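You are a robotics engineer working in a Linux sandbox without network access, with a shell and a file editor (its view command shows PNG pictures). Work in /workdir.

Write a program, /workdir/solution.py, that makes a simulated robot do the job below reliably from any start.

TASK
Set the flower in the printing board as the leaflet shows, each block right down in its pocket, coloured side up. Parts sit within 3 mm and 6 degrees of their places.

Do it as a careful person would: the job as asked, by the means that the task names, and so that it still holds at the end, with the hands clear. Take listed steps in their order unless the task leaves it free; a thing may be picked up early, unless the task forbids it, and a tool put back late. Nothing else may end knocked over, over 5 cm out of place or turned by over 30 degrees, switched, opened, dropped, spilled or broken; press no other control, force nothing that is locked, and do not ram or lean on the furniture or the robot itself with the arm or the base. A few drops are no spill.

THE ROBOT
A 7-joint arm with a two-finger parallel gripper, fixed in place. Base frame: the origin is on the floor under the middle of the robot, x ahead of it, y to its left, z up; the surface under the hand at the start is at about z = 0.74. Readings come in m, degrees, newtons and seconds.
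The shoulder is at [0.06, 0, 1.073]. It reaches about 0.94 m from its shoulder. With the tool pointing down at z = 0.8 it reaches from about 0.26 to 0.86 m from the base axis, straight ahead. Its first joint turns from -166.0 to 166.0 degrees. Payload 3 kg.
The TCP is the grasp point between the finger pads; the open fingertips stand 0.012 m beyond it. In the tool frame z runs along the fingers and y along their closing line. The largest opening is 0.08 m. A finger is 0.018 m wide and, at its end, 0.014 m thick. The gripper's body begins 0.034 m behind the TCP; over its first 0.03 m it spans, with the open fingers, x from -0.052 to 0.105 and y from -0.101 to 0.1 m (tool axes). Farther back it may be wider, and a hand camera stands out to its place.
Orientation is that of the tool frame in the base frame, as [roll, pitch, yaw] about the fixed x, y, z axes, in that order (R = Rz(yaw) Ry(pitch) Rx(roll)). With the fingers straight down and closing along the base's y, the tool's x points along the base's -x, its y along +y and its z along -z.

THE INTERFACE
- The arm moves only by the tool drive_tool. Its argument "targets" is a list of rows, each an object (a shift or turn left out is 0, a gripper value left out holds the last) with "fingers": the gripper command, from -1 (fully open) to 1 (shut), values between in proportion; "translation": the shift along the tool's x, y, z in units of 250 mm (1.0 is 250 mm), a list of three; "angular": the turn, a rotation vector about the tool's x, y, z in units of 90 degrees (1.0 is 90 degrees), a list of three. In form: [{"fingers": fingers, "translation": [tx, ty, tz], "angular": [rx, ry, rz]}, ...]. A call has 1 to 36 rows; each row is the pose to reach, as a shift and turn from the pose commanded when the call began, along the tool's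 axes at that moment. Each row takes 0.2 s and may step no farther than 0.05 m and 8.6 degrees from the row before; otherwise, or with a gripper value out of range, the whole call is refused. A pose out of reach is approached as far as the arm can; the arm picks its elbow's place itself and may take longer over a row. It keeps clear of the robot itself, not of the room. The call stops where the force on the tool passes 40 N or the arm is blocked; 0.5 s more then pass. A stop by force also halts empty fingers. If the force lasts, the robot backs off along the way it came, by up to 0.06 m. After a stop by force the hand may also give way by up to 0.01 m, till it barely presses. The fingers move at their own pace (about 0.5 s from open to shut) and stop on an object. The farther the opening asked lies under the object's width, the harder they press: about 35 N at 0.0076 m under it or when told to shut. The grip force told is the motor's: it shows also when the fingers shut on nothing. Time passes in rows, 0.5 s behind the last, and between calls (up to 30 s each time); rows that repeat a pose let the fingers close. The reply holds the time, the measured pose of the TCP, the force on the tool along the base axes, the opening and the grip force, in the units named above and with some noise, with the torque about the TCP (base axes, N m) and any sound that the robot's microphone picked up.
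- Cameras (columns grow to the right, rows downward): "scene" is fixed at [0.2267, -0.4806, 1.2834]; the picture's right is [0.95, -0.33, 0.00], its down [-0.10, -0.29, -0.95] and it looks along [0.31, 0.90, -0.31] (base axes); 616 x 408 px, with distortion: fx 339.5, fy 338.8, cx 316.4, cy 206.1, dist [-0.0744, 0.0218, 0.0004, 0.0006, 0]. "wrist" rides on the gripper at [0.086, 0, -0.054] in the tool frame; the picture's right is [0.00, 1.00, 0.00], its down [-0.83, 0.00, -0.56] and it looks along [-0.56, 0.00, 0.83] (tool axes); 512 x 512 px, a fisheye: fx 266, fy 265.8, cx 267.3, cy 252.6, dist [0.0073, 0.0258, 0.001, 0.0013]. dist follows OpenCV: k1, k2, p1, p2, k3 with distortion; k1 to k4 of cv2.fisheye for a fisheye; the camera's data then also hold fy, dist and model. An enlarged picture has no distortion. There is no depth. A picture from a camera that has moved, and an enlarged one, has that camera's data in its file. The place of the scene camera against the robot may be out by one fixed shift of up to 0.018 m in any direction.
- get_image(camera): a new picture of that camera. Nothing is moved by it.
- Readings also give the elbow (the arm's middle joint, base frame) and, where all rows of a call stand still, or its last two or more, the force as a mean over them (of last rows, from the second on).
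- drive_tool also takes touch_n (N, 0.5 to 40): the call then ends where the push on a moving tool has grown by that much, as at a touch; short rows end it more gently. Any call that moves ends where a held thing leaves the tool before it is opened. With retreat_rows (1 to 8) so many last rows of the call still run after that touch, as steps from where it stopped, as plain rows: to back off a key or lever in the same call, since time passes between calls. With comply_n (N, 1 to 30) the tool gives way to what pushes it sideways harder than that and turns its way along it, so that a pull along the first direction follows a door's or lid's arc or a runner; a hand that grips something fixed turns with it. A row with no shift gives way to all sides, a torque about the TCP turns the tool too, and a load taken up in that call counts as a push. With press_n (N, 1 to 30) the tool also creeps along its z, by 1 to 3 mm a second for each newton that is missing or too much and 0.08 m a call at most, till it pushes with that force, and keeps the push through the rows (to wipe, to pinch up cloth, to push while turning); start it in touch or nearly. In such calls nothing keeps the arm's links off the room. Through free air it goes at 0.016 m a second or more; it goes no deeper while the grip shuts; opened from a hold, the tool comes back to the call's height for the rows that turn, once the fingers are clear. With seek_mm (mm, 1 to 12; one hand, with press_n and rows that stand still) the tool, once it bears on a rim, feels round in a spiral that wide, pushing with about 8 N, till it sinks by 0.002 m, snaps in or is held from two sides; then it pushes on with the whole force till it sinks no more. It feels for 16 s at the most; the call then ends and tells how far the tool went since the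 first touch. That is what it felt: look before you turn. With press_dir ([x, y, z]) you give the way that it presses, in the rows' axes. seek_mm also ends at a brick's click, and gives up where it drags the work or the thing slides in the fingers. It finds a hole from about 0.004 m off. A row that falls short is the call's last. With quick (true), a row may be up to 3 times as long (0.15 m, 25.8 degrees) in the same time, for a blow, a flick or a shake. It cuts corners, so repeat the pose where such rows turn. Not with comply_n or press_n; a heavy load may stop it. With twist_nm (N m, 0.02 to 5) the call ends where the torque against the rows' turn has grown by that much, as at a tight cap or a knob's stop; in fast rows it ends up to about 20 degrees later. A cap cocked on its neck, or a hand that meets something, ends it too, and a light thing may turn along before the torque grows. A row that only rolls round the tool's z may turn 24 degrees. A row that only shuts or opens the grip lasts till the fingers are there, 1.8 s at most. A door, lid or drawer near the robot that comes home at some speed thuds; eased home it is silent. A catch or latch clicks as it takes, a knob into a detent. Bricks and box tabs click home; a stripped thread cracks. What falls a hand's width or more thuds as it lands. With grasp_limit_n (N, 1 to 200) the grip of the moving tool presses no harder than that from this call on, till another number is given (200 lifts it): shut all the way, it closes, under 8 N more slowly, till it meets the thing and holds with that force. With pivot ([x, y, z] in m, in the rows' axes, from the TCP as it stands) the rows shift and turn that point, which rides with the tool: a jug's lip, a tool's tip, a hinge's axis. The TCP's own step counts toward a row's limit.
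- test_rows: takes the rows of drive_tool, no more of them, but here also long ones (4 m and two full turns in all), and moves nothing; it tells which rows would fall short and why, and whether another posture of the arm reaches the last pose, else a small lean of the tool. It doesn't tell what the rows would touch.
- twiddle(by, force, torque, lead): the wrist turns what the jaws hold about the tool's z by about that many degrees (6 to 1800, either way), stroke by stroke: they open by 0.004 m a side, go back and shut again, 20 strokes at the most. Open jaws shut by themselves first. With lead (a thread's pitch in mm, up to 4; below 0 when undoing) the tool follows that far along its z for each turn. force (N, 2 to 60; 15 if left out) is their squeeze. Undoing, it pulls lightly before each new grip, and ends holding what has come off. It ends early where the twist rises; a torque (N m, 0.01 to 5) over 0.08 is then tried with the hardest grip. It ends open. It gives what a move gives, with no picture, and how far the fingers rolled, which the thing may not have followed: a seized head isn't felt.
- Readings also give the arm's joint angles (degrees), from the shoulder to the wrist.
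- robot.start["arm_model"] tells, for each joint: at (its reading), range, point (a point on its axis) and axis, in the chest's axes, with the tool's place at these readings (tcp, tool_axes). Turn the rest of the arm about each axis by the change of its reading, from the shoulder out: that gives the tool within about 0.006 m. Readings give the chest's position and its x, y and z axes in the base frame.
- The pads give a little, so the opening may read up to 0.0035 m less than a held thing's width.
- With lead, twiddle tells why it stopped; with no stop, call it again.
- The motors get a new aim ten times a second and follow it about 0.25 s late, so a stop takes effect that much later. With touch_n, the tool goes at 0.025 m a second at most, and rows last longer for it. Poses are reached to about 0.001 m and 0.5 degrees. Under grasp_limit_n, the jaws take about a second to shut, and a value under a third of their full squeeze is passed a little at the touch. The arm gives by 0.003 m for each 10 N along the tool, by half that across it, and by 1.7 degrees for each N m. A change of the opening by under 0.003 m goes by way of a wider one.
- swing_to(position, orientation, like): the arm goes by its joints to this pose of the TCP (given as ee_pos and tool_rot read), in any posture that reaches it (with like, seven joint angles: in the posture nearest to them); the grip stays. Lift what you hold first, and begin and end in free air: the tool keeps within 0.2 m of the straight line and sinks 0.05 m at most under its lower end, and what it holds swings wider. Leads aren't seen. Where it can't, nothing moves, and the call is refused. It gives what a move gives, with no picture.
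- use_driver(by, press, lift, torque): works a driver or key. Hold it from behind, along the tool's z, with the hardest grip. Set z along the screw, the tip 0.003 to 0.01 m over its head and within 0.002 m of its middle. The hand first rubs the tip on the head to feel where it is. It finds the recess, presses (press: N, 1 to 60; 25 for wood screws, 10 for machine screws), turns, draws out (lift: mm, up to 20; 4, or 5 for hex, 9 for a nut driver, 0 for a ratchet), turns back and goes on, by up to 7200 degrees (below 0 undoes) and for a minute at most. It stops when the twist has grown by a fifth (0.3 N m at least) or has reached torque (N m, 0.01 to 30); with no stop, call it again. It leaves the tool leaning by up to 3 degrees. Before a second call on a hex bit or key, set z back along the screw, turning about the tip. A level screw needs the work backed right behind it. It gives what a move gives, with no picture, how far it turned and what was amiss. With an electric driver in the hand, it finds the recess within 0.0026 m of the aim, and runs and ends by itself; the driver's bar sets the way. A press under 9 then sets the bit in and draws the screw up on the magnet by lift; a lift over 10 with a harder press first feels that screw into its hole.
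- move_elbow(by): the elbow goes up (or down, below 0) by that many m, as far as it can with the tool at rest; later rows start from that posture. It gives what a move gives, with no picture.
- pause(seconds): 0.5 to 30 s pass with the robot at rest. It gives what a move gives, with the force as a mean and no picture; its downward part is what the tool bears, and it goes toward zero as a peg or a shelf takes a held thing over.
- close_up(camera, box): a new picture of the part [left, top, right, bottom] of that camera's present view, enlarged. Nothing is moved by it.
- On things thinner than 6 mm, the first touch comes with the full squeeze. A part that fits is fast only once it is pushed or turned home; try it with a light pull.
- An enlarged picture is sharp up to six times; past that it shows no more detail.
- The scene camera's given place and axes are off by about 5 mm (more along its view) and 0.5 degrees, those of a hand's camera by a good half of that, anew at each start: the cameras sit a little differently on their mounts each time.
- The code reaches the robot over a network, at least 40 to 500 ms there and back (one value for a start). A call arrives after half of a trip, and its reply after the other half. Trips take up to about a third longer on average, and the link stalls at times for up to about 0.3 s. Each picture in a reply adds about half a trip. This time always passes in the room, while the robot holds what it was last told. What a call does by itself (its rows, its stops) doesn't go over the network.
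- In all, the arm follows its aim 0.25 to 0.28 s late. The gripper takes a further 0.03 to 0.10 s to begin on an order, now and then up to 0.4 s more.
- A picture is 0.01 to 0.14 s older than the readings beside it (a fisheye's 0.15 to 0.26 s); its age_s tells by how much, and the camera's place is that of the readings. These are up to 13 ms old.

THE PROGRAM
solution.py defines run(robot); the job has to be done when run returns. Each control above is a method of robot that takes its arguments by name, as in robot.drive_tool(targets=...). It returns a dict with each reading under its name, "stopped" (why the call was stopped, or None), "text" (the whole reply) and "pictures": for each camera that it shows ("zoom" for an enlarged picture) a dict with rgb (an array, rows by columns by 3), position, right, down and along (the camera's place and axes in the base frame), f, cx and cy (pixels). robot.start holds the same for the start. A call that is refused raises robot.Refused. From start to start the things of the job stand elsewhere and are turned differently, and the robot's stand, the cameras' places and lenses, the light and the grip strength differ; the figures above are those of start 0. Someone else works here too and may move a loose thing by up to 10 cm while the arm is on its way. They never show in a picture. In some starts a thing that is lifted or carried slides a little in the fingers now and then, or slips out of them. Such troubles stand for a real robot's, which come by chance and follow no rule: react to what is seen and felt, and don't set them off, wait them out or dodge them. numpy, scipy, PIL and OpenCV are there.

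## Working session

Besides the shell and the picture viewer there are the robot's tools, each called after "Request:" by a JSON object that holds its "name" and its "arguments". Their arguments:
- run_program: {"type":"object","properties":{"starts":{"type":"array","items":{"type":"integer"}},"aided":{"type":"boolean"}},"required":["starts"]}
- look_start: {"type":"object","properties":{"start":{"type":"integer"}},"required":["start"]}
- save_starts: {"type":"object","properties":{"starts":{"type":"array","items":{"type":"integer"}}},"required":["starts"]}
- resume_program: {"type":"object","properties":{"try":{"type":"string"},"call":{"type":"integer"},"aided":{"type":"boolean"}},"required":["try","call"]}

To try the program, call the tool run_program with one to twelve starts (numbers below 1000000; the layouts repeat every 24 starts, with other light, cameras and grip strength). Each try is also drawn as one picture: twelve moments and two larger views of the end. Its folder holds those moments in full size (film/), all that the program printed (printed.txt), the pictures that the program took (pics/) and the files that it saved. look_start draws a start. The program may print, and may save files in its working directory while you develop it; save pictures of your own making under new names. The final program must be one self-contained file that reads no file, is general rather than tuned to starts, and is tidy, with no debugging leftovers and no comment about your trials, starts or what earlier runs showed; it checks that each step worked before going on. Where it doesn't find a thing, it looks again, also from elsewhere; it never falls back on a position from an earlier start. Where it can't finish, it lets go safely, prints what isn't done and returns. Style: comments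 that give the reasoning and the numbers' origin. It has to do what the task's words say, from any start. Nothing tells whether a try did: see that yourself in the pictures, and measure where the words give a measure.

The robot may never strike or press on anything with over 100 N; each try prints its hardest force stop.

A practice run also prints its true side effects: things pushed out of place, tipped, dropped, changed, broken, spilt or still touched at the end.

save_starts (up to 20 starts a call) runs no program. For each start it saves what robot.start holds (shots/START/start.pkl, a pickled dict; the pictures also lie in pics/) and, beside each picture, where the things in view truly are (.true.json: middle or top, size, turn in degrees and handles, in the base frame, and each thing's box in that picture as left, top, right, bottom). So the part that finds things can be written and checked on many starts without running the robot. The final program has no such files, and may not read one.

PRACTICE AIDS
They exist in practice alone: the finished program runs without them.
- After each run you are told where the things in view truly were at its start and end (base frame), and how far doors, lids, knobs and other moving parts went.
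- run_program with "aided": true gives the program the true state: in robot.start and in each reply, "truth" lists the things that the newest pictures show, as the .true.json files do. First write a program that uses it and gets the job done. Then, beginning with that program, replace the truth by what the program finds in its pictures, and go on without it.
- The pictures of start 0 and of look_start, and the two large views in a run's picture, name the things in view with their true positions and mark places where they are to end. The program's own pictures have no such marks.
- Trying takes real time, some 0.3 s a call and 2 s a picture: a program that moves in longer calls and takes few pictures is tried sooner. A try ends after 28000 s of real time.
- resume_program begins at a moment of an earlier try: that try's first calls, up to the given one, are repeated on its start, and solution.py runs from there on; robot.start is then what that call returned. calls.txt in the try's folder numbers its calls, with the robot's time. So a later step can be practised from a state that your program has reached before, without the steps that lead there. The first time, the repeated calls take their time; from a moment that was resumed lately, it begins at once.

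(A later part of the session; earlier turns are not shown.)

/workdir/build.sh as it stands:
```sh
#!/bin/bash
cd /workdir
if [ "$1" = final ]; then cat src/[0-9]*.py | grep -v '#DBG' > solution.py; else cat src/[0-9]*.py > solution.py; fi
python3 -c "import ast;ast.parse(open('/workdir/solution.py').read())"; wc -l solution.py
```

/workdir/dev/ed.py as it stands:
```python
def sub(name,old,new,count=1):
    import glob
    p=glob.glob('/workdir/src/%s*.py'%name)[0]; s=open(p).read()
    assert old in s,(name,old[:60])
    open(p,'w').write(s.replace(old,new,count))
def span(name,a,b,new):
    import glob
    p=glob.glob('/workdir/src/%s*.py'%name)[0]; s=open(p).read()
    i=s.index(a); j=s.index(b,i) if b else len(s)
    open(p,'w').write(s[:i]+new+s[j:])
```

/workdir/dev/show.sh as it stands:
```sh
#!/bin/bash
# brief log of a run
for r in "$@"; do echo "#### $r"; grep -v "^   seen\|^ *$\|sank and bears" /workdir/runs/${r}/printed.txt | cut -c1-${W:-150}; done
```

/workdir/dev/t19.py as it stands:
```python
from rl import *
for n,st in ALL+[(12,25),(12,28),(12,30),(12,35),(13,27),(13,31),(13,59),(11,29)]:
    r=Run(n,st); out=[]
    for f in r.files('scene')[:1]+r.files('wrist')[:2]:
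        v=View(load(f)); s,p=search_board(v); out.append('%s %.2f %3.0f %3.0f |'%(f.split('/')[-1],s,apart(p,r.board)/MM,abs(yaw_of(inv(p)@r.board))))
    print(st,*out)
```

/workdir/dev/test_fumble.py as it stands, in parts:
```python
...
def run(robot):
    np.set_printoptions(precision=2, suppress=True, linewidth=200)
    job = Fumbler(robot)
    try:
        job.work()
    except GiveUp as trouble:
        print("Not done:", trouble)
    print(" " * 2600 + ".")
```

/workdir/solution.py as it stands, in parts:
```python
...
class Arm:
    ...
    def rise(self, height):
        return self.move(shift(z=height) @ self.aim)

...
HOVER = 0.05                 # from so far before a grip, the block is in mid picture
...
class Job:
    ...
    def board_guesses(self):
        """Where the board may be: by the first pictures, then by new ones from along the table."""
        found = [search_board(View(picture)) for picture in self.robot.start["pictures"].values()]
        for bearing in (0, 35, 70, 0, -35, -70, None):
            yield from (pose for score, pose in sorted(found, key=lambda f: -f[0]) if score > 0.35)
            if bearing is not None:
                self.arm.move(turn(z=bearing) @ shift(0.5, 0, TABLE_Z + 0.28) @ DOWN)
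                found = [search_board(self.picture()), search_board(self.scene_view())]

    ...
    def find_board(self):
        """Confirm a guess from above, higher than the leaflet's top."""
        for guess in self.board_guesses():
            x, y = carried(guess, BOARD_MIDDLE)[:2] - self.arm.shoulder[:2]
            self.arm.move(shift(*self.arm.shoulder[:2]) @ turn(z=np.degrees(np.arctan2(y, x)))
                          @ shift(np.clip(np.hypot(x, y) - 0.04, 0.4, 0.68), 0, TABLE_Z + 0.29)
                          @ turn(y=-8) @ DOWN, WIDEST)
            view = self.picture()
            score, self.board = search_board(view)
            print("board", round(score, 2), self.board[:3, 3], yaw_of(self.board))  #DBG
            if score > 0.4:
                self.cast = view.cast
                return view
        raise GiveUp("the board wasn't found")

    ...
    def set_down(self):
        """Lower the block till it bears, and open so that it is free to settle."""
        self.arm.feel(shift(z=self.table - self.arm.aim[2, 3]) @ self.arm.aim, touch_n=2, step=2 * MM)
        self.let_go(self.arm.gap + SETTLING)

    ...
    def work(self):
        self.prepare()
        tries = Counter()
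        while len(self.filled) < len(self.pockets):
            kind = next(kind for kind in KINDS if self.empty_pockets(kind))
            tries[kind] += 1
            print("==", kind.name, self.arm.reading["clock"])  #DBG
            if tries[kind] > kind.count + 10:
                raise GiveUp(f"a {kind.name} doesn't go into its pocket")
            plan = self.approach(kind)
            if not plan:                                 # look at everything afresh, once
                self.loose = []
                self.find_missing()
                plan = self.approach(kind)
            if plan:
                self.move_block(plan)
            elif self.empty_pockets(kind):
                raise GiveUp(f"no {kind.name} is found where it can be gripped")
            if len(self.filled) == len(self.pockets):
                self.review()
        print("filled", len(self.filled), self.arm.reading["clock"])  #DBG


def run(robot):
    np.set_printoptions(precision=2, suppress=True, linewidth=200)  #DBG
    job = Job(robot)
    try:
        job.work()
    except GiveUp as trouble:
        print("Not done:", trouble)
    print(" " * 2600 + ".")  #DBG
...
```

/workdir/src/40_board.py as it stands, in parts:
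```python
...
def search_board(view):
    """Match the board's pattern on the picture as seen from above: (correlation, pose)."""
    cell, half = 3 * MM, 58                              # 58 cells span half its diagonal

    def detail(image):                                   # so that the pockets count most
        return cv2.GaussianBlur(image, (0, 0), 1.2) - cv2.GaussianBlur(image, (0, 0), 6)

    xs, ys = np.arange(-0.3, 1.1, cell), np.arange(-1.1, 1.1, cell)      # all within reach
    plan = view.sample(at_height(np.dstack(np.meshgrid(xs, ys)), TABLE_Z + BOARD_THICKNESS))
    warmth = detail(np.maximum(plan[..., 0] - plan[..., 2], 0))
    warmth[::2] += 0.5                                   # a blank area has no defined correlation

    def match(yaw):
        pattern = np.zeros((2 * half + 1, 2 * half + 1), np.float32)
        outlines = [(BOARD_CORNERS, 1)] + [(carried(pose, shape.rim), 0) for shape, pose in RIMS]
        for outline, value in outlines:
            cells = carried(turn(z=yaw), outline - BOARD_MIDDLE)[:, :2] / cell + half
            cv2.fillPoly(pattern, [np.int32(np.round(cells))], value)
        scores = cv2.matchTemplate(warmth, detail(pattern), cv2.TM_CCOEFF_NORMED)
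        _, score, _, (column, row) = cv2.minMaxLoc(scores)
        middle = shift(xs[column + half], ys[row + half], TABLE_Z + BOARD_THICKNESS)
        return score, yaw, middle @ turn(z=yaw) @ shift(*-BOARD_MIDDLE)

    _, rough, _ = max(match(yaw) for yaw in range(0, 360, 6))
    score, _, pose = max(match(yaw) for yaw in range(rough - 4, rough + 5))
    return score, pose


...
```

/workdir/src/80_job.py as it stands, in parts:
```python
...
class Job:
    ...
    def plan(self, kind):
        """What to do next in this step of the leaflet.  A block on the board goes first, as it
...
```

View /tmp/m.png

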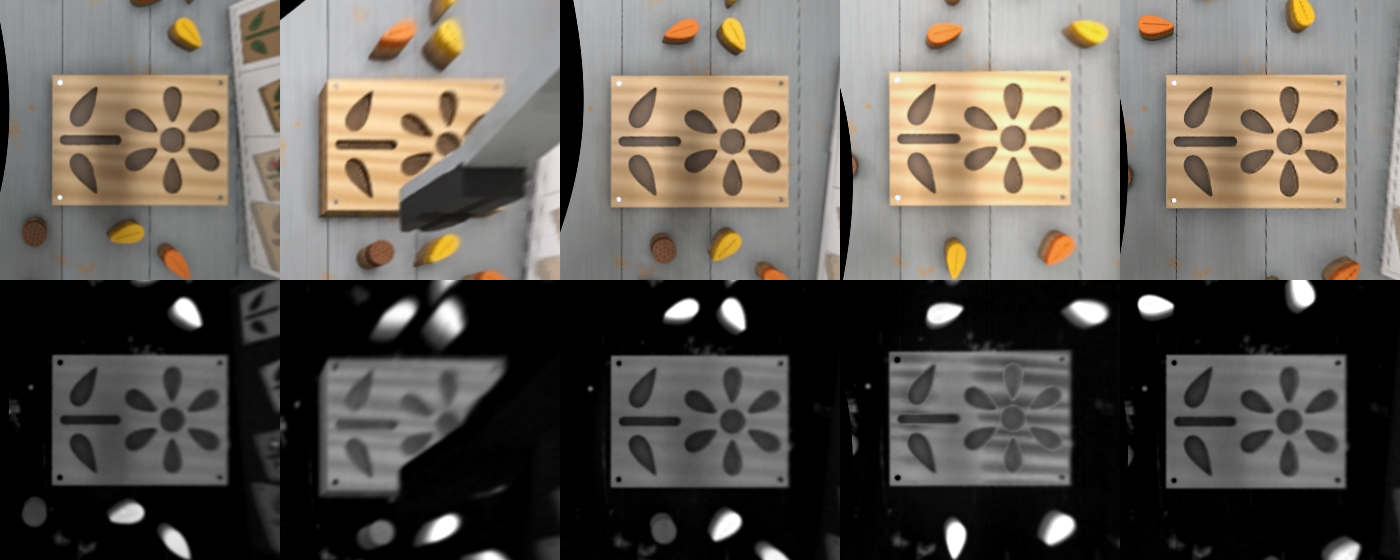

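```bash
cd /workdir/dev && python3 - <<'E'
from ed import *
sub('40','''    warmth = detail(np.maximum(plan[..., 0] - plan[..., 2], 0))
    warmth[::2] += 0.5                                   # a blank area has no defined correlation
''','''    warmth = (plan[..., 0] - plan[..., 2]) / (plan[..., 0] + 12)         # the table 0, petals 0.75
    wood = detail(plan[..., 1] * np.float32(np.interp(warmth, (0.05, 0.2, 0.55, 0.7), (0, 1, 1, 0))))
    wood[::2] += 2                                       # a blank area has no defined correlation
''')
sub('40','cv2.matchTemplate(warmth,','cv2.matchTemplate(wood,')
E
python3 t19.py
```

```text
5 000_scene 0.78   7   1 | 000_wrist 0.79   7   1 | 003_wrist 0.89   2   1 |
0 000_scene 0.69  29   1 | 000_wrist 0.84   5   0 | 003_wrist 0.81   1   0 |
1 000_scene 0.89  15   1 | 000_wrist 0.87   6   0 | 004_wrist 0.91   6   0 |
2 000_scene 0.83   6   1 | 000_wrist 0.86   2   0 | 003_wrist 0.88   2   0 |
3 000_scene 0.78   4   1 | 000_wrist 0.79   3   0 | 003_wrist 0.88   4   0 |
4 000_scene 0.79   7   1 | 000_wrist 0.71   5   1 | 004_wrist 0.87   5   1 |
6 000_scene 0.82   9   0 | 000_wrist 0.76   7   1 | 003_wrist 0.87   2   1 |
7 000_scene 0.77  17   1 | 000_wrist 0.87   4   0 | 003_wrist 0.88   5   0 |
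8 000_scene 0.74   4   1 | 000_wrist 0.86   7   0 | 003_wrist 0.88   2   0 |
9 000_scene 0.76  10   1 | 000_wrist 0.64   3   1 | 004_wrist 0.89   2   0 |
10 000_scene 0.74  21   1 | 000_wrist 0.84   7   0 | 003_wrist 0.86   6   0 |
11 000_scene 0.78  18   1 | 000_wrist 0.82   6   1 | 004_wrist 0.90   5   0 |
25 000_scene 0.84  18   1 | 000_wrist 0.89  11   1 | 003_wrist 0.89   5   1 |
28 000_scene 0.76  16   1 | 000_wrist 0.82   9   1 | 004_wrist 0.89   5   0 |
30 000_scene 0.81  13   1 | 000_wrist 0.81   7   0 | 003_wrist 0.85   3   0 |
35 000_scene 0.86  16   1 | 000_wrist 0.89   6   0 | 003_wrist 0.88   8   0 |
27 000_scene 0.84   9   1 | 000_wrist 0.86   1   1 | 004_wrist 0.88   3   0 |
31 000_scene 0.70  23   1 | 000_wrist 0.62   8   0 | 004_wrist 0.86   4   0 |
59 000_scene 0.75  22   1 | 000_wrist 0.89   6   0 | 003_wrist 0.89   7   0 |
29 000_scene 0.80  25   1 | 000_wrist 0.87   5   0 | 003_wrist 0.89   5   0 |
```

```bash
cd /workdir/dev && python3 - <<'E'
from ed import *
sub('80','if score > 0.4:','if score > 0.6:                              # about 0.85 if it is the board')
sub('80','if score > 0.35)','if score > 0.4)')
sub('80','''        print("filled", len(self.filled), self.arm.reading["clock"])  #DBG
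''','''        print("filled", len(self.filled), self.arm.reading["clock"])  #DBG

    def break_off(self, trouble):
        """Leave nothing in the fingers, get the hand clear and tell what is left to do."""
        left = [pocket.kind.name for pocket in self.pockets if pocket not in self.filled]
        print(f"Not done: {trouble}. Still to be set: {', '.join(left) if self.pockets else 'all blocks'}.")
        if self.arm.holding:
            self.set_down()
        self.arm.rise(HOVER)
''')
sub('90','''    except GiveUp as trouble:
        print("Not done:", trouble)''','''    except (GiveUp, robot.Refused) as trouble:
        job.break_off(trouble)''')
E
cd /workdir && ./build.sh && (cat dev/test_fumble.py; echo "SEED, FUMBLES = 0, (1, 1, 1, 1, 1)") >> solution.py
```

```text
1380 solution.py
```

Request:
{"name": "run_program", "arguments": {"starts": [24,26,32,33,34,83], "aided": true}}

```text
start 24: the program ran to its end; ended at 1087 s after 646 calls; force stops 0; side effects: none; picture: runs/014_start24/film.png
truly, at the start (base frame, m): flower centre block middle [0.297, 0.5, 0.751], turned -91.0 degrees; yellow petal block middle [0.396, 0.601, 0.752], turned 29.0 degrees; orange petal block middle [0.688, 0.363, 0.752], turned -137.0 degrees; yellow petal block middle [0.599, 0.223, 0.752], turned 79.0 degrees; orange petal block middle [0.225, 0.573, 0.752], turned 69.0 degrees; yellow petal block middle [0.681, 0.45, 0.752], turned -86.0 degrees; orange petal block middle [0.419, 0.689, 0.752], turned -85.0 degrees; stalk block middle [0.783, 0.188, 0.751], turned -119.0 degrees; leaf block middle [0.749, 0.391, 0.752], turned 124.0 degrees; leaf block middle [0.229, 0.739, 0.752], turned -110.0 degrees
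truly, at the end (base frame, m): flower centre block middle [0.548, 0.548, 0.763], turned -56.0 degrees; yellow petal block middle [0.562, 0.601, 0.764], turned 73.0 degrees; orange petal block middle [0.534, 0.494, 0.764], turned -105.0 degrees; yellow petal block middle [0.496, 0.534, 0.764], turned -165.0 degrees; orange petal block middle [0.509, 0.587, 0.764], turned 135.0 degrees; yellow petal block middle [0.587, 0.508, 0.764], turned -45.0 degrees; orange petal block middle [0.601, 0.562, 0.764], turned 15.0 degrees; stalk block middle [0.459, 0.46, 0.764], turned -135.0 degrees; leaf block middle [0.417, 0.49, 0.764], turned 105.0 degrees; leaf block middle [0.49, 0.416, 0.764], turned -15.0 degrees; flower leaflet middle [0.707, 0.689, 0.873], turned -50.0 degrees
                                                                                                                                                                                                                                                                                                                                                                                                                                                                                                                                                                                                                                                                                                                                                                                                                                                                                                                                                                                                                                                                                                                                                                                                                                                                                                                                                                                                                                                                                                                                                                                                                                                                             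                                                                                                                                                                                                                                                                                                                                                                                                                                                                                                                                                                                                                                                                                                                                                                                                                                                                                                                     .

start 26: the program ran to its end; ended at 510 s after 275 calls; force stops 0; side effects: none; picture: runs/014_start26/film.png
truly, at the start (base frame, m): flower centre block middle [0.637, 0.094, 0.751], turned 172.0 degrees; yellow petal block middle [0.793, 0.055, 0.752], turned 74.0 degrees; orange petal block middle [0.656, -0.277, 0.752], turned -89.0 degrees; yellow petal block middle [0.563, -0.296, 0.752], turned 155.0 degrees; orange petal block middle [0.726, 0.199, 0.752], turned -3.0 degrees; yellow petal block middle [0.719, -0.285, 0.752], turned 176.0 degrees; orange petal block middle [0.712, 0.061, 0.752], turned -6.0 degrees; stalk block middle [0.744, -0.423, 0.751], turned 8.0 degrees; leaf block middle [0.806, -0.275, 0.752], turned -119.0 degrees; leaf block middle [0.576, 0.265, 0.752], turned 142.0 degrees
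truly, at the end (base frame, m): flower centre block middle [0.725, -0.1, 0.763], turned -172.0 degrees; yellow petal block middle [0.523, -0.216, 0.752], turned -88.0 degrees; orange petal block middle [0.656, -0.278, 0.752], turned -89.0 degrees; orange petal block middle [0.726, 0.199, 0.752], turned -3.0 degrees; yellow petal block middle [0.725, -0.155, 0.764], turned -92.0 degrees; stalk block middle [0.744, -0.423, 0.751], turned 8.0 degrees; leaf block middle [0.806, -0.275, 0.752], turned -119.0 degrees; leaf block middle [0.576, 0.265, 0.752], turned 142.0 degrees
                                                                                                                                                                                                                                                                                                                                                                                                                                                                                                                                                                                                                                                                                                                                                                                                                                                                                                                                                                                                                                                                                                                                                                                                                                                                                                                                                                                                                                                                                                                                                                                                                                                                                                                                                                                                                                                                                         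                                                                                                                                                                                                                                                                                                                                                                                                                                                                                                                                                                                                                                                                                                         .

start 32: the program ran to its end; ended at 877 s after 423 calls; force stops 0; side effects: none; picture: runs/014_start32/film.png
truly, at the start (base frame, m): flower centre block middle [0.214, 0.528, 0.751], turned -52.0 degrees; yellow petal block middle [0.271, 0.65, 0.752], turned 53.0 degrees; orange petal block middle [0.541, 0.364, 0.752], turned -144.0 degrees; yellow petal block middle [0.355, 0.306, 0.752], turned -97.0 degrees; orange petal block middle [0.136, 0.696, 0.752], turned -35.0 degrees; yellow petal block middle [0.656, 0.554, 0.752], turned 64.0 degrees; orange petal block middle [0.296, 0.765, 0.752], turned -73.0 degrees; stalk block middle [0.715, 0.288, 0.751], turned 53.0 degrees; leaf block middle [0.667, 0.413, 0.752], turned 13.0 degrees; leaf block middle [0.065, 0.757, 0.752], turned 63.0 degrees
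truly, at the end (base frame, m): flower centre block middle [0.478, 0.618, 0.763], turned -50.0 degrees; yellow petal block middle [0.516, 0.579, 0.764], turned -45.0 degrees; orange petal block middle [0.53, 0.634, 0.764], turned 15.0 degrees; yellow petal block middle [0.423, 0.605, 0.764], turned -164.0 degrees; orange petal block middle [0.439, 0.658, 0.764], turned 134.0 degrees; yellow petal block middle [0.492, 0.672, 0.764], turned 76.0 degrees; orange petal block middle [0.463, 0.566, 0.764], turned -105.0 degrees; stalk block middle [0.388, 0.53, 0.764], turned 45.0 degrees; leaf block middle [0.419, 0.487, 0.764], turned -15.0 degrees; leaf block middle [0.345, 0.562, 0.764], turned 105.0 degrees; flower leaflet middle [0.574, 0.864, 0.873], turned -34.0 degrees
                                                                                                                                                                                                                                                                                                                                                                                                                                                                                                                                                                                                                                                                                                                                                                                                                                                                                                                                                                                                                                                                                                                                                                                                                                                                                                                                                                                                                                                                                                                                                                                                                                                                              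                                                                                                                                                                                                                                                                                                                                                                                                                                                                                                                                                                                                                                                                                                                                                                                                                                                                                                                    .

start 33: the program ran to its end; ended at 682 s after 390 calls; force stops 0; side effects: none; picture: runs/014_start33/film.png
truly, at the start (base frame, m): flower centre block middle [0.525, 0.036, 0.751], turned 67.0 degrees; yellow petal block middle [0.598, 0.108, 0.752], turned -42.0 degrees; orange petal block middle [0.491, -0.274, 0.752], turned -62.0 degrees; yellow petal block middle [0.562, -0.278, 0.752], turned -174.0 degrees; orange petal block middle [0.765, 0.06, 0.752], turned 171.0 degrees; yellow petal block middle [0.71, -0.245, 0.752], turned 145.0 degrees; orange petal block middle [0.703, 0.138, 0.752], turned 16.0 degrees; stalk block middle [0.58, -0.454, 0.751], turned -10.0 degrees; leaf block middle [0.76, -0.36, 0.752], turned 84.0 degrees; leaf block middle [0.639, 0.267, 0.752], turned 71.0 degrees
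truly, at the end (base frame, m): flower centre block middle [0.725, -0.1, 0.763], turned 106.0 degrees; yellow petal block middle [0.773, -0.073, 0.764], turned 31.0 degrees; orange petal block middle [0.725, -0.045, 0.764], turned 92.0 degrees; yellow petal block middle [0.724, -0.154, 0.764], turned -90.0 degrees; orange petal block middle [0.677, -0.127, 0.764], turned -150.0 degrees; yellow petal block middle [0.678, -0.073, 0.764], turned 150.0 degrees; orange petal block middle [0.772, -0.128, 0.764], turned -30.0 degrees; stalk block middle [0.595, -0.1, 0.768], turned 0.0 degrees; leaf block middle [0.592, -0.048, 0.764], turned 60.0 degrees; leaf block middle [0.591, -0.153, 0.764], turned -60.0 degrees; flower leaflet middle [0.958, -0.191, 0.873], turned -96.0 degrees
                                                                                                                                                                                                                                                                                                                                                                                                                                                                                                                                                                                                                                                                                                                                                                                                                                                                                                                                                                                                                                                                                                                                                                                                                                                                                                                                                                                                                                                                                                                                                                                                                                                                        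                                                                                                                                                                                                                                                                                                                                                                                                                                                                                                                                                                                                                                                                                                                                                                                                                                                                                                                          .

start 34: the program ran to its end; ended at 667 s after 370 calls; force stops 2, the hardest at 40 N; side effects: none; picture: runs/014_start34/film.png
truly, at the start (base frame, m): flower centre block middle [0.33, -0.255, 0.751], turned -26.0 degrees; yellow petal block middle [0.518, -0.363, 0.752], turned 47.0 degrees; orange petal block middle [0.215, -0.516, 0.752], turned -177.0 degrees; yellow petal block middle [0.183, -0.592, 0.752], turned 13.0 degrees; orange petal block middle [0.435, -0.276, 0.752], turned -14.0 degrees; yellow petal block middle [0.315, -0.664, 0.752], turned 141.0 degrees; orange petal block middle [0.593, -0.433, 0.752], turned 62.0 degrees; stalk block middle [0.19, -0.737, 0.751], turned 131.0 degrees; leaf block middle [0.387, -0.75, 0.752], turned -46.0 degrees; leaf block middle [0.646, -0.183, 0.752], turned -110.0 degrees
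truly, at the end (base frame, m): flower centre block middle [0.478, -0.548, 0.763], turned -37.0 degrees; yellow petal block middle [0.427, -0.707, 0.751], turned 55.0 degrees; orange petal block middle [0.215, -0.516, 0.752], turned -177.0 degrees; yellow petal block middle [0.531, -0.562, 0.764], turned -17.0 degrees; orange petal block middle [0.435, -0.276, 0.752], turned -14.0 degrees; yellow petal block middle [0.463, -0.494, 0.764], turned 105.0 degrees; orange petal block middle [0.593, -0.433, 0.752], turned 62.0 degrees; stalk block middle [0.19, -0.737, 0.751], turned 131.0 degrees; leaf block middle [0.387, -0.75, 0.752], turned -46.0 degrees; leaf block middle [0.646, -0.183, 0.752], turned -110.0 degrees; flower leaflet middle [0.686, -0.674, 0.873], turned -142.0 degrees
                                                                                                                                                                                                                                                                                                                                                                                                                                                                                                                                                                                                                                                                                                                                                                                                                                                                                                                                                                                                                                                                                                                                                                                                                                                                                                                                                                                                                                                                                                                                                                                                                                                                 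                                                                                                                                                                                                                                                                                                                                                                                                                                                                                                                                                                                                                                                                                                                                                                                                                                                                                                                                 .

start 83: the program ran to its end; ended at 856 s after 471 calls; force stops 0; side effects: none; picture: runs/014_start83/film.png
truly, at the start (base frame, m): flower centre block middle [0.369, -0.295, 0.751], turned -161.0 degrees; yellow petal block middle [0.662, -0.327, 0.752], turned -90.0 degrees; orange petal block middle [0.248, -0.494, 0.752], turned 138.0 degrees; yellow petal block middle [0.253, -0.601, 0.752], turned -80.0 degrees; orange petal block middle [0.643, -0.252, 0.752], turned 43.0 degrees; yellow petal block middle [0.385, -0.666, 0.752], turned 22.0 degrees; orange petal block middle [0.717, -0.43, 0.752], turned 88.0 degrees; stalk block middle [0.165, -0.663, 0.751], turned 17.0 degrees; leaf block middle [0.369, -0.813, 0.752], turned -19.0 degrees; leaf block middle [0.783, -0.246, 0.752], turned -6.0 degrees
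truly, at the end (base frame, m): flower centre block middle [0.513, -0.512, 0.763], turned -92.0 degrees; yellow petal block middle [0.473, -0.552, 0.764], turned -137.0 degrees; orange petal block middle [0.46, -0.498, 0.764], turned 167.0 degrees; yellow petal block middle [0.498, -0.459, 0.764], turned 104.0 degrees; orange petal block middle [0.527, -0.565, 0.764], turned -74.0 degrees; yellow petal block middle [0.565, -0.527, 0.764], turned -15.0 degrees; orange petal block middle [0.551, -0.474, 0.764], turned 45.0 degrees; stalk block middle [0.423, -0.424, 0.764], turned 135.0 degrees; leaf block middle [0.381, -0.456, 0.764], turned -105.0 degrees; leaf block middle [0.456, -0.381, 0.764], turned 15.0 degrees; flower leaflet middle [0.706, -0.697, 0.873], turned -130.0 degrees
                                                                                                                                                                                                                                                                                                                                                                                                                                                                                                                                                                                                                                                                                                                                                                                                                                                                                                                                                                                                                                                                                                                                                                                                                                                                                                                                                                                                                                                                                                                                                                                                                                                                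                                                                                                                                                                                                                                                                                                                                                                                                                                                                                                                                                                                                                                                                                                                                                                                                                                                                                                                                  .
```

```bash
cd /workdir/dev; python3 brief.py 014_start26 014_start34 | grep -v "^ MINE" | cut -c1-150 | awk '/^####/{n=0} n++<34'; ./show.sh 014_start33 | awk '/== stalk/{p=1} p' | grep -v "plan leaf\|inspect\|routes" | sed 's/  */ /g' | head -40
```

```text
#### 014_start26 pics 58 | b0.87 l0.8 l0.72 yoyoyo ['[725.68 -99.87 760.15]0.98']
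  held min 0.92 sits min 1.0 seeks 3 steps 17
  == flower centre 59.7
 FUMBLE flower centre 12 [-0.07 -0.09 0.03]
 lying flower centre [ 660 -239 759 ] [ 1. -0.09 0.01] [0.92, 0.94, 0.14, 0.06, 0.22]
 TRUE flower centre block [0.661, -0.228, 0.759] tilt 90 board [-0.06 -0.13]
 plan flower centre 6.0 DETOUR [0.55 0.01 0.78] [ 660 -239 759 ] -1.4 grip [ 0. 0. -90.] 0.016
  == yellow petal 174.7
 FUMBLE yellow petal -49 [-0.18 -0.07 0.04]
 lying yellow petal [ 489 -119 752 ] [-0.34 0.94 0.03] [0.95, 0.95, 0.23, 0.2, 0.2]
 TRUE yellow petal block [0.482, -0.129, 0.752] tilt 90 board [-0.24 -0.03]
 plan yellow petal 6.0 DETOUR [ 0.55 -0.2 0.77] [ 489 -119 752 ] 144 grip [180 0. 90.] 0.016
 lying yellow petal [ 546 -201 752] [ 0.7 -0.71 0.03] [0.6, 0.65, 0.09, 0.11, 0.09]
 TRUE yellow petal block [0.548, -0.213, 0.752] tilt 90 board [-0.18 -0.11]
 plan yellow petal 21.03 DETOUR [ 0.54 -0.19 0.77] [ 546 -201 752] 0.2 grip [-160 -0. -100] 0.018
 plan yellow petal 21.03 DETOUR [ 0.54 -0.19 0.77] [ 546 -201 752] 0.2 grip [-160 -0. -100] 0.018
 NOT TAKEN [ 7.72 10.36 24.71] [-0.5, 44.4, -32.4, 104, -142, -31.9, 98.2]
 plan yellow petal 6.99 DETOUR [ 0.57 -0.32 0.76] [ 520 -214 763] 114 grip [ 0. 10. 0.] 0.01
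 NOT TAKEN [ 1.72 12.55 16.71] [-5.3, 43.7, -26.4, 104, -147, -30.8, 79.8]
 plan yellow petal 8.69 DETOUR [ 0.57 -0.3 0.76] [ 520 -214 763] 114 grip [-15. -10. -0.] 0.016
 NOT TAKEN [-0.39 14.39 14.21] [-13.6, 42.9, -18.8, 103, -149, -31.2, 68.9]
 plan yellow petal 8.69 DETOUR [ 0.57 -0.3 0.76] [ 519 -214 763] 114 grip [165 10. 0.] 0.016
 NOT TAKEN [-4.1 6.98 15.21] [-4.4, 44.3, -28.9, 104, -144, -31.3, 90.6]
 plan yellow petal 10.0 DETOUR [ 0.57 -0.3 0.76] [ 520 -214 763] 114 grip [-90. -0. 0.] 0.016
 NOT TAKEN [-2.38 0.35 8.35] [-5.4, 45.1, -27.7, 104, -145, -31.2, 93.6]
 plan yellow petal 11.12 DETOUR [ 0.57 -0.3 0.76] [ 519 -214 763] 114 grip [90. 10. 0.] 0.016
 NOT TAKEN [-3.5 2.11 11.21] [-0.9, 45.4, -32.9, 106, -140, -31.6, 101]
 plan yellow petal 14.25 DETOUR [ 0.57 -0.3 0.76] [ 519 -214 763] 114 grip [-15. 30. -0.] 0.016
 gripped 0.0271 0.029251027681364793 [-0.18 2.11 -0.54]
 NOT TAKEN [-5.91 1.21 -1.19] [26.2, 62.8, -53.7, 102, -146, -31.0, 62.3]
Not done: a yellow petal doesn't go into its pocket
#### 014_start34 pics 89 | b0.86 l0.77 l0.71 yoyoyo ['[ 477.09 -548.18  760.0.99']
  held min 0.88 sits min 0.99 seeks 1 steps 16
  == flower centre 43.5
 FUMBLE flower centre -5 [-0.18 0.06 0.03]
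 lying flower centre [ 398 -377 784] [-0.01 0.01 1. ] [0.99, 0.99, 0.16, 0.17, 0.18]
 TRUE flower centre block [0.398, -0.378, 0.772] tilt 0 board [-0.18 0.06]
 pushed [-0.12 -0.29 0.63] [-0.5, -0.3, 0.3]
  == yellow petal 113.5
 FUMBLE yellow petal -61 [ 0.02 -0.03 0.08]
 lying yellow petal [ 497 -668 752] [-0.28 0.9 -0.32] [0.86, 0.85, 0.35, 0.34, 0.19]
 TRUE yellow petal block [0.505, -0.677, 0.756] tilt 110 board [ 0.11 -0.07]
 plan yellow petal 60.55 DETOUR [ 0.46 -0.67 0.75] [ 497 -668 752] -135 grip [ -26. 77. -135] 0.08
 lying yellow petal [ 493 -668 753] [-0.31 0.95 0.01] [0.78, 0.78, 0.12, 0.21, 0.13]
 TRUE yellow petal block [0.501, -0.678, 0.752] tilt 90 board [ 0.11 -0.07]
 plan yellow petal 60.52 DETOUR [ 0.45 -0.68 0.75] [ 493 -668 753] -140 grip [ 66. 76. -42.] 0.08
 lying yellow petal [ 482 -676 753] [-0.31 0.95 0.03] [0.83, 0.83, 0.14, 0.27, 0.13]
 TRUE yellow petal block [0.491, -0.685, 0.752] tilt 90 board [ 0.11 -0.09]
 plan yellow petal 60.54 DETOUR [ 0.45 -0.7 0.75] [ 482 -676 753] -138 grip [ 63. 73. -46.] 0.08
 lying yellow petal [ 472 -685 753] [-0.32 0.95 0.02] [0.84, 0.84, 0.13, 0.17, 0.16]
 TRUE yellow petal block [0.48, -0.694, 0.752] tilt 90 board [ 0.11 -0.1 ]
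 plan yellow petal 60.66 DETOUR [ 0.44 -0.71 0.75] [ 472 -685 753] -138 grip [ 62. 74. -47.] 0.08
 lying yellow petal [ 463 -693 753] [-0.32 0.95 0.02] [0.92, 0.92, 0.28, 0.17, 0.17]
 TRUE yellow petal block [0.471, -0.702, 0.752] tilt 90 board [ 0.1 -0.11]
 plan yellow petal 60.82 DETOUR [ 0.42 -0.69 0.75] [ 463 -693 753] -138 grip [ 63. 74. -47.] 0.08
  == yellow petal 375.6
 STOP 397 stopped in row 10: the force on the tool passed its limit at 40 N (the readings are from after the stop);  [0.4433, -0.6978, 0.7805] [-60.1,
 lying yellow petal [ 454 -697 753] [-0.08 1. 0.02] [0.94, 0.94, 0.28, 0.09, 0.11]
 TRUE yellow petal block [0.463, -0.706, 0.753] tilt 90 board [ 0.1 -0.12]
 plan yellow petal 60.76 DETOUR [ 0.42 -0.69 0.75] [ 454 -697 753] -135 grip [ 42. 72. -53.] 0.08
  == yellow petal 418.7
 STOP 439 stopped in row 5: the force on the tool passed its limit at 40 N (the readings are from after the stop);  [0.455, -0.6996, 0.7811] [-58.7, 6
 lying yellow petal [ 453 -698 753] [-0.09 1. 0.01] [0.94, 0.95, 0.3, 0.12, 0.12]
 TRUE yellow petal block [0.462, -0.706, 0.753] tilt 90 board [ 0.1 -0.12]
 plan yellow petal 60.76 DETOUR [ 0.41 -0.69 0.75] [ 453 -698 753] -134 grip [ 41. 71. -56.] 0.08
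== stalk 376.8
 plan stalk 1.24 direct [ 579.45 -455.77 763.04] 169.6 grip [180. -0. 0.] 0.016
 plan stalk 0.03 direct [ 580.33 -454.34 763.04] 170.0 grip [180. -0. 0.] 0.016
 gripped 0.0134 0.014200000000002742 [ 0.37 -0.76 -0.24]
 FUMBLE stalk 74 [-0.04 0.11 0.08]
 lying stalk [699.19 -8.51 767. ] [-0. 1. -0.01] [0.92, 0.92, 0.29, 0.38, 0.29]
 upright 0.7706193921846415 0.32
 TRUE stalk block [0.687, -0.008, 0.767] tilt 90 board [-0.04 0.09]
 MINE [687.7 -8.15 767.11] tilt 91
== stalk 424.3
 plan stalk 6.0 DETOUR [0.55 0. 0.77] [699.19 -8.51 767. ] 88.2 grip [ 0. 0. -90.] 0.016
 plan stalk 6.0 DETOUR [0.55 0. 0.77] [699.19 -8.51 767. ] 88.2 grip [ 0. 0. -90.] 0.016
 gripped 0.022 0.023 [-0.27 0.15 0.29]
== stalk 457.0
 plan stalk 7.75 DETOUR [0.65 0.08 0.76] [552.32 18.37 763.04] -0.9 grip [180. -0. 0.] 0.016
 plan stalk 7.75 DETOUR [0.65 0.08 0.76] [553.21 18.47 763.04] -0.6 grip [180. -0. 0.] 0.016
 gripped 0.0133 0.014200094646693143 [-0.81 0.63 -0.64]
== stalk 485.8
 plan stalk 0.01 direct [645.46 81.33 763.04] 0.0 grip [ 0. -0. 0.] 0.016
 plan stalk 0.0 direct [646.51 81.49 763.04] 0.1 grip [ 0. -0. 0.] 0.016
 gripped 0.0135 0.01420000000000274 [-0.11 -0.89 -0.34]
 held [ 1.58 0.05 -0.73] [ 0. -1. -0.01] 0.92
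 down [-0.97 0.36 6.2 ]
 sought [-1.69 -0.71 2.57]
 sits [-0.47 -0.11] 0.3 0.89
== leaf 520.5
 gripped 0.0288 0.029888053438433933 [-2.48 -0.83 0.56]
 FUMBLE leaf -70 [-0.1 0.01 0.1 ]
 lying leaf [621.82 -32.31 773. ] [-0.23 -0.97 -0.02] [0.98, 0.98, 0.05, 0.0, 0.0]
 upright 0.7756401872468739 0.06
 TRUE leaf block [0.628, -0.042, 0.773] tilt 90 board [-0.1 0.06]
 MINE [625.01 -44.07 774.14] tilt 91
== leaf 569.1
 gripped 0.0222 0.023 [-0.36 -0.24 0.5 ]
== leaf 599.5
 gripped 0.0286 0.029888053438433933 [ 1.39 1.31 -0.89]
 held [-0.09 0.09 0.13] [0. 0.37 1.01] 0.98
 down [2.23 0.54 6.74]
 sought [ 1.23 0.64 -0.86]
 sits [-0.14 -0.76] -0.3 1.0
```

```bash
cd /workdir/dev && cat > t21.py <<'E'
import sys,glob,re
import numpy as np
np.set_printoptions(precision=2,suppress=True,linewidth=200)
rows=[]
for d in sorted(sum((glob.glob('/workdir/runs/%03d_*'%int(n)) for n in sys.argv[1:]),[])):
    cur=None; mine=[]
    for l in open(d+'/printed.txt'):
        w=l.split()
        if not w: continue
        nums=[float(x) for x in re.findall(r'-?\d+\.\d*',l)]
        if w[0]=='==': cur=dict(kind=w[-2]); mine.append(cur)
        elif cur is not None and w[0] in('gripped','held','down','sought','pushed','sits'):
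            cur.setdefault(w[0],nums)
            if w[0] in('down','sought','pushed'): cur['end']=nums
    mine=[c for c in mine if 'sits' in c and 'end' in c and max(map(abs,c['held'][:5]))<3.5 and abs(c['end'][2])<3]
    for c in mine: c['free']=c['end'][2]; c['fixed']=c['end'][2]-c['held'][2]-c['gripped'][4]
    for k in('free','fixed'):
        m=np.median([c[k] for c in mine])
        for c in mine: c[k+'r']=c[k]-m
    rows+=mine
for k in('centre','petal','stalk','leaf'):
    q=[c for c in rows if c['kind']==k]
    print(k,len(q),'rim',sum('sought' in c for c in q),*[(n,np.round([np.mean([c[n] for c in q]),np.std([c[n] for c in q])],2)) for n in('free','fixed','freer','fixedr')],'held',np.mean([c['held'][:6] for c in q],0),np.std([c['held'][:6] for c in q],0))
e=np.array([(np.hypot(*c['down'][:2]),'sought' in c) for c in rows])
for lo,hi in((0,.3),(.3,.5),(.5,.7),(.7,1),(1,1.5),(1.5,5)): m=(e[:,0]>=lo)&(e[:,0]<hi); print(lo,hi,m.sum(),e[m,1].mean())
E
python3 t21.py 12 13 14; python3 brief.py 014_start24 014_start32 014_start83 | grep  "####\|NOT\|sought\|sits \[\|force\|60\.[0-9]* DETOUR\|tilt 1[0-9][0-9] b\|filled" | cut -c1-150
```

```text
centre 13 rim 9 ('free', array([0.32, 0.23])) ('fixed', array([0.15, 0.36])) ('freer', array([0.2 , 0.25])) ('fixedr', array([0.14, 0.38])) held [ 0.64  0.08  0.56  0.   -0.31  0.  ] [0.94 0.33 1.02 0.   0.22 0.  ]
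petal 74 rim 45 ('free', array([0.17, 0.51])) ('fixed', array([0.06, 0.47])) ('freer', array([0.05, 0.5 ])) ('fixedr', array([0.08, 0.49])) held [ 0.28 -0.16  0.24  0.    0.02 -0.52] [1.17 0.34 1.12 0.   0.72 1.12]
stalk 9 rim 8 ('free', array([-0.23,  1.06])) ('fixed', array([0.34, 1.21])) ('freer', array([-0.3 ,  1.06])) ('fixedr', array([0.38, 1.11])) held [ 0.14  0.01 -0.48  0.   -0.39 -0.06] [1.04 0.27 0.48 0.   0.96 0.19]
leaf 18 rim 9 ('free', array([-0.08,  0.74])) ('fixed', array([0.09, 0.6 ])) ('freer', array([-0.14,  0.7 ])) ('fixedr', array([0.12, 0.62])) held [ 0.91  0.04  0.07  0.   -0.03  0.37] [1.08 0.29 0.91 0.   0.48 0.83]
0 0.3 13 0.5384615384615384
0.3 0.5 22 0.5
0.5 0.7 22 0.5909090909090909
0.7 1 30 0.6333333333333333
1 1.5 18 0.7222222222222222
1.5 5 9 0.8888888888888888
#### 014_start24 pics 139 | b0.83 l0.84 l0.73 yoyoyo ['[548.45 548.05 759.69]0.98']
 TRUE yellow petal block [0.434, 0.475, 0.771] tilt 180 board [-0.13 0.03]
 sought [-2.06 -0.67 2.31]
 NOT TAKEN [-0.88 0.77 12.88] [34.2, 43.4, 20.3, 102, -22.9, 38.4, -1.7]
 TRUE leaf block [0.535, 0.315, 0.751] tilt 180 board [-0.17 -0.16]
 sits [-1.49 0.94] -1.3 0.88
filled 10 1086
#### 014_start32 pics 83 | b0.88 l0.91 l0.77 yoyoyo ['[477.81 618.49 759.73]0.94']
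 sought [ 0.51 -8.49 7.33]
 sits [-1.64 -0.81] 0.7 1.0
 sits [1.59 0.31] 0.4 1.0
 sits [-1.62 0.15] 1.3 0.99
filled 10 876
#### 014_start83 pics 92 | b0.88 l0.93 l0.77 yoyoyo ['[ 512.48 -512.54  759.0.99']
 NOT TAKEN [-7.32 6.03 11. ] [-106, 98.5, 73.6, 54.5, -68.6, 34.7, -208]
 TRUE leaf block [0.245, -0.557, 0.751] tilt 180 board [-0.16 -0.22]
filled 10 856
```

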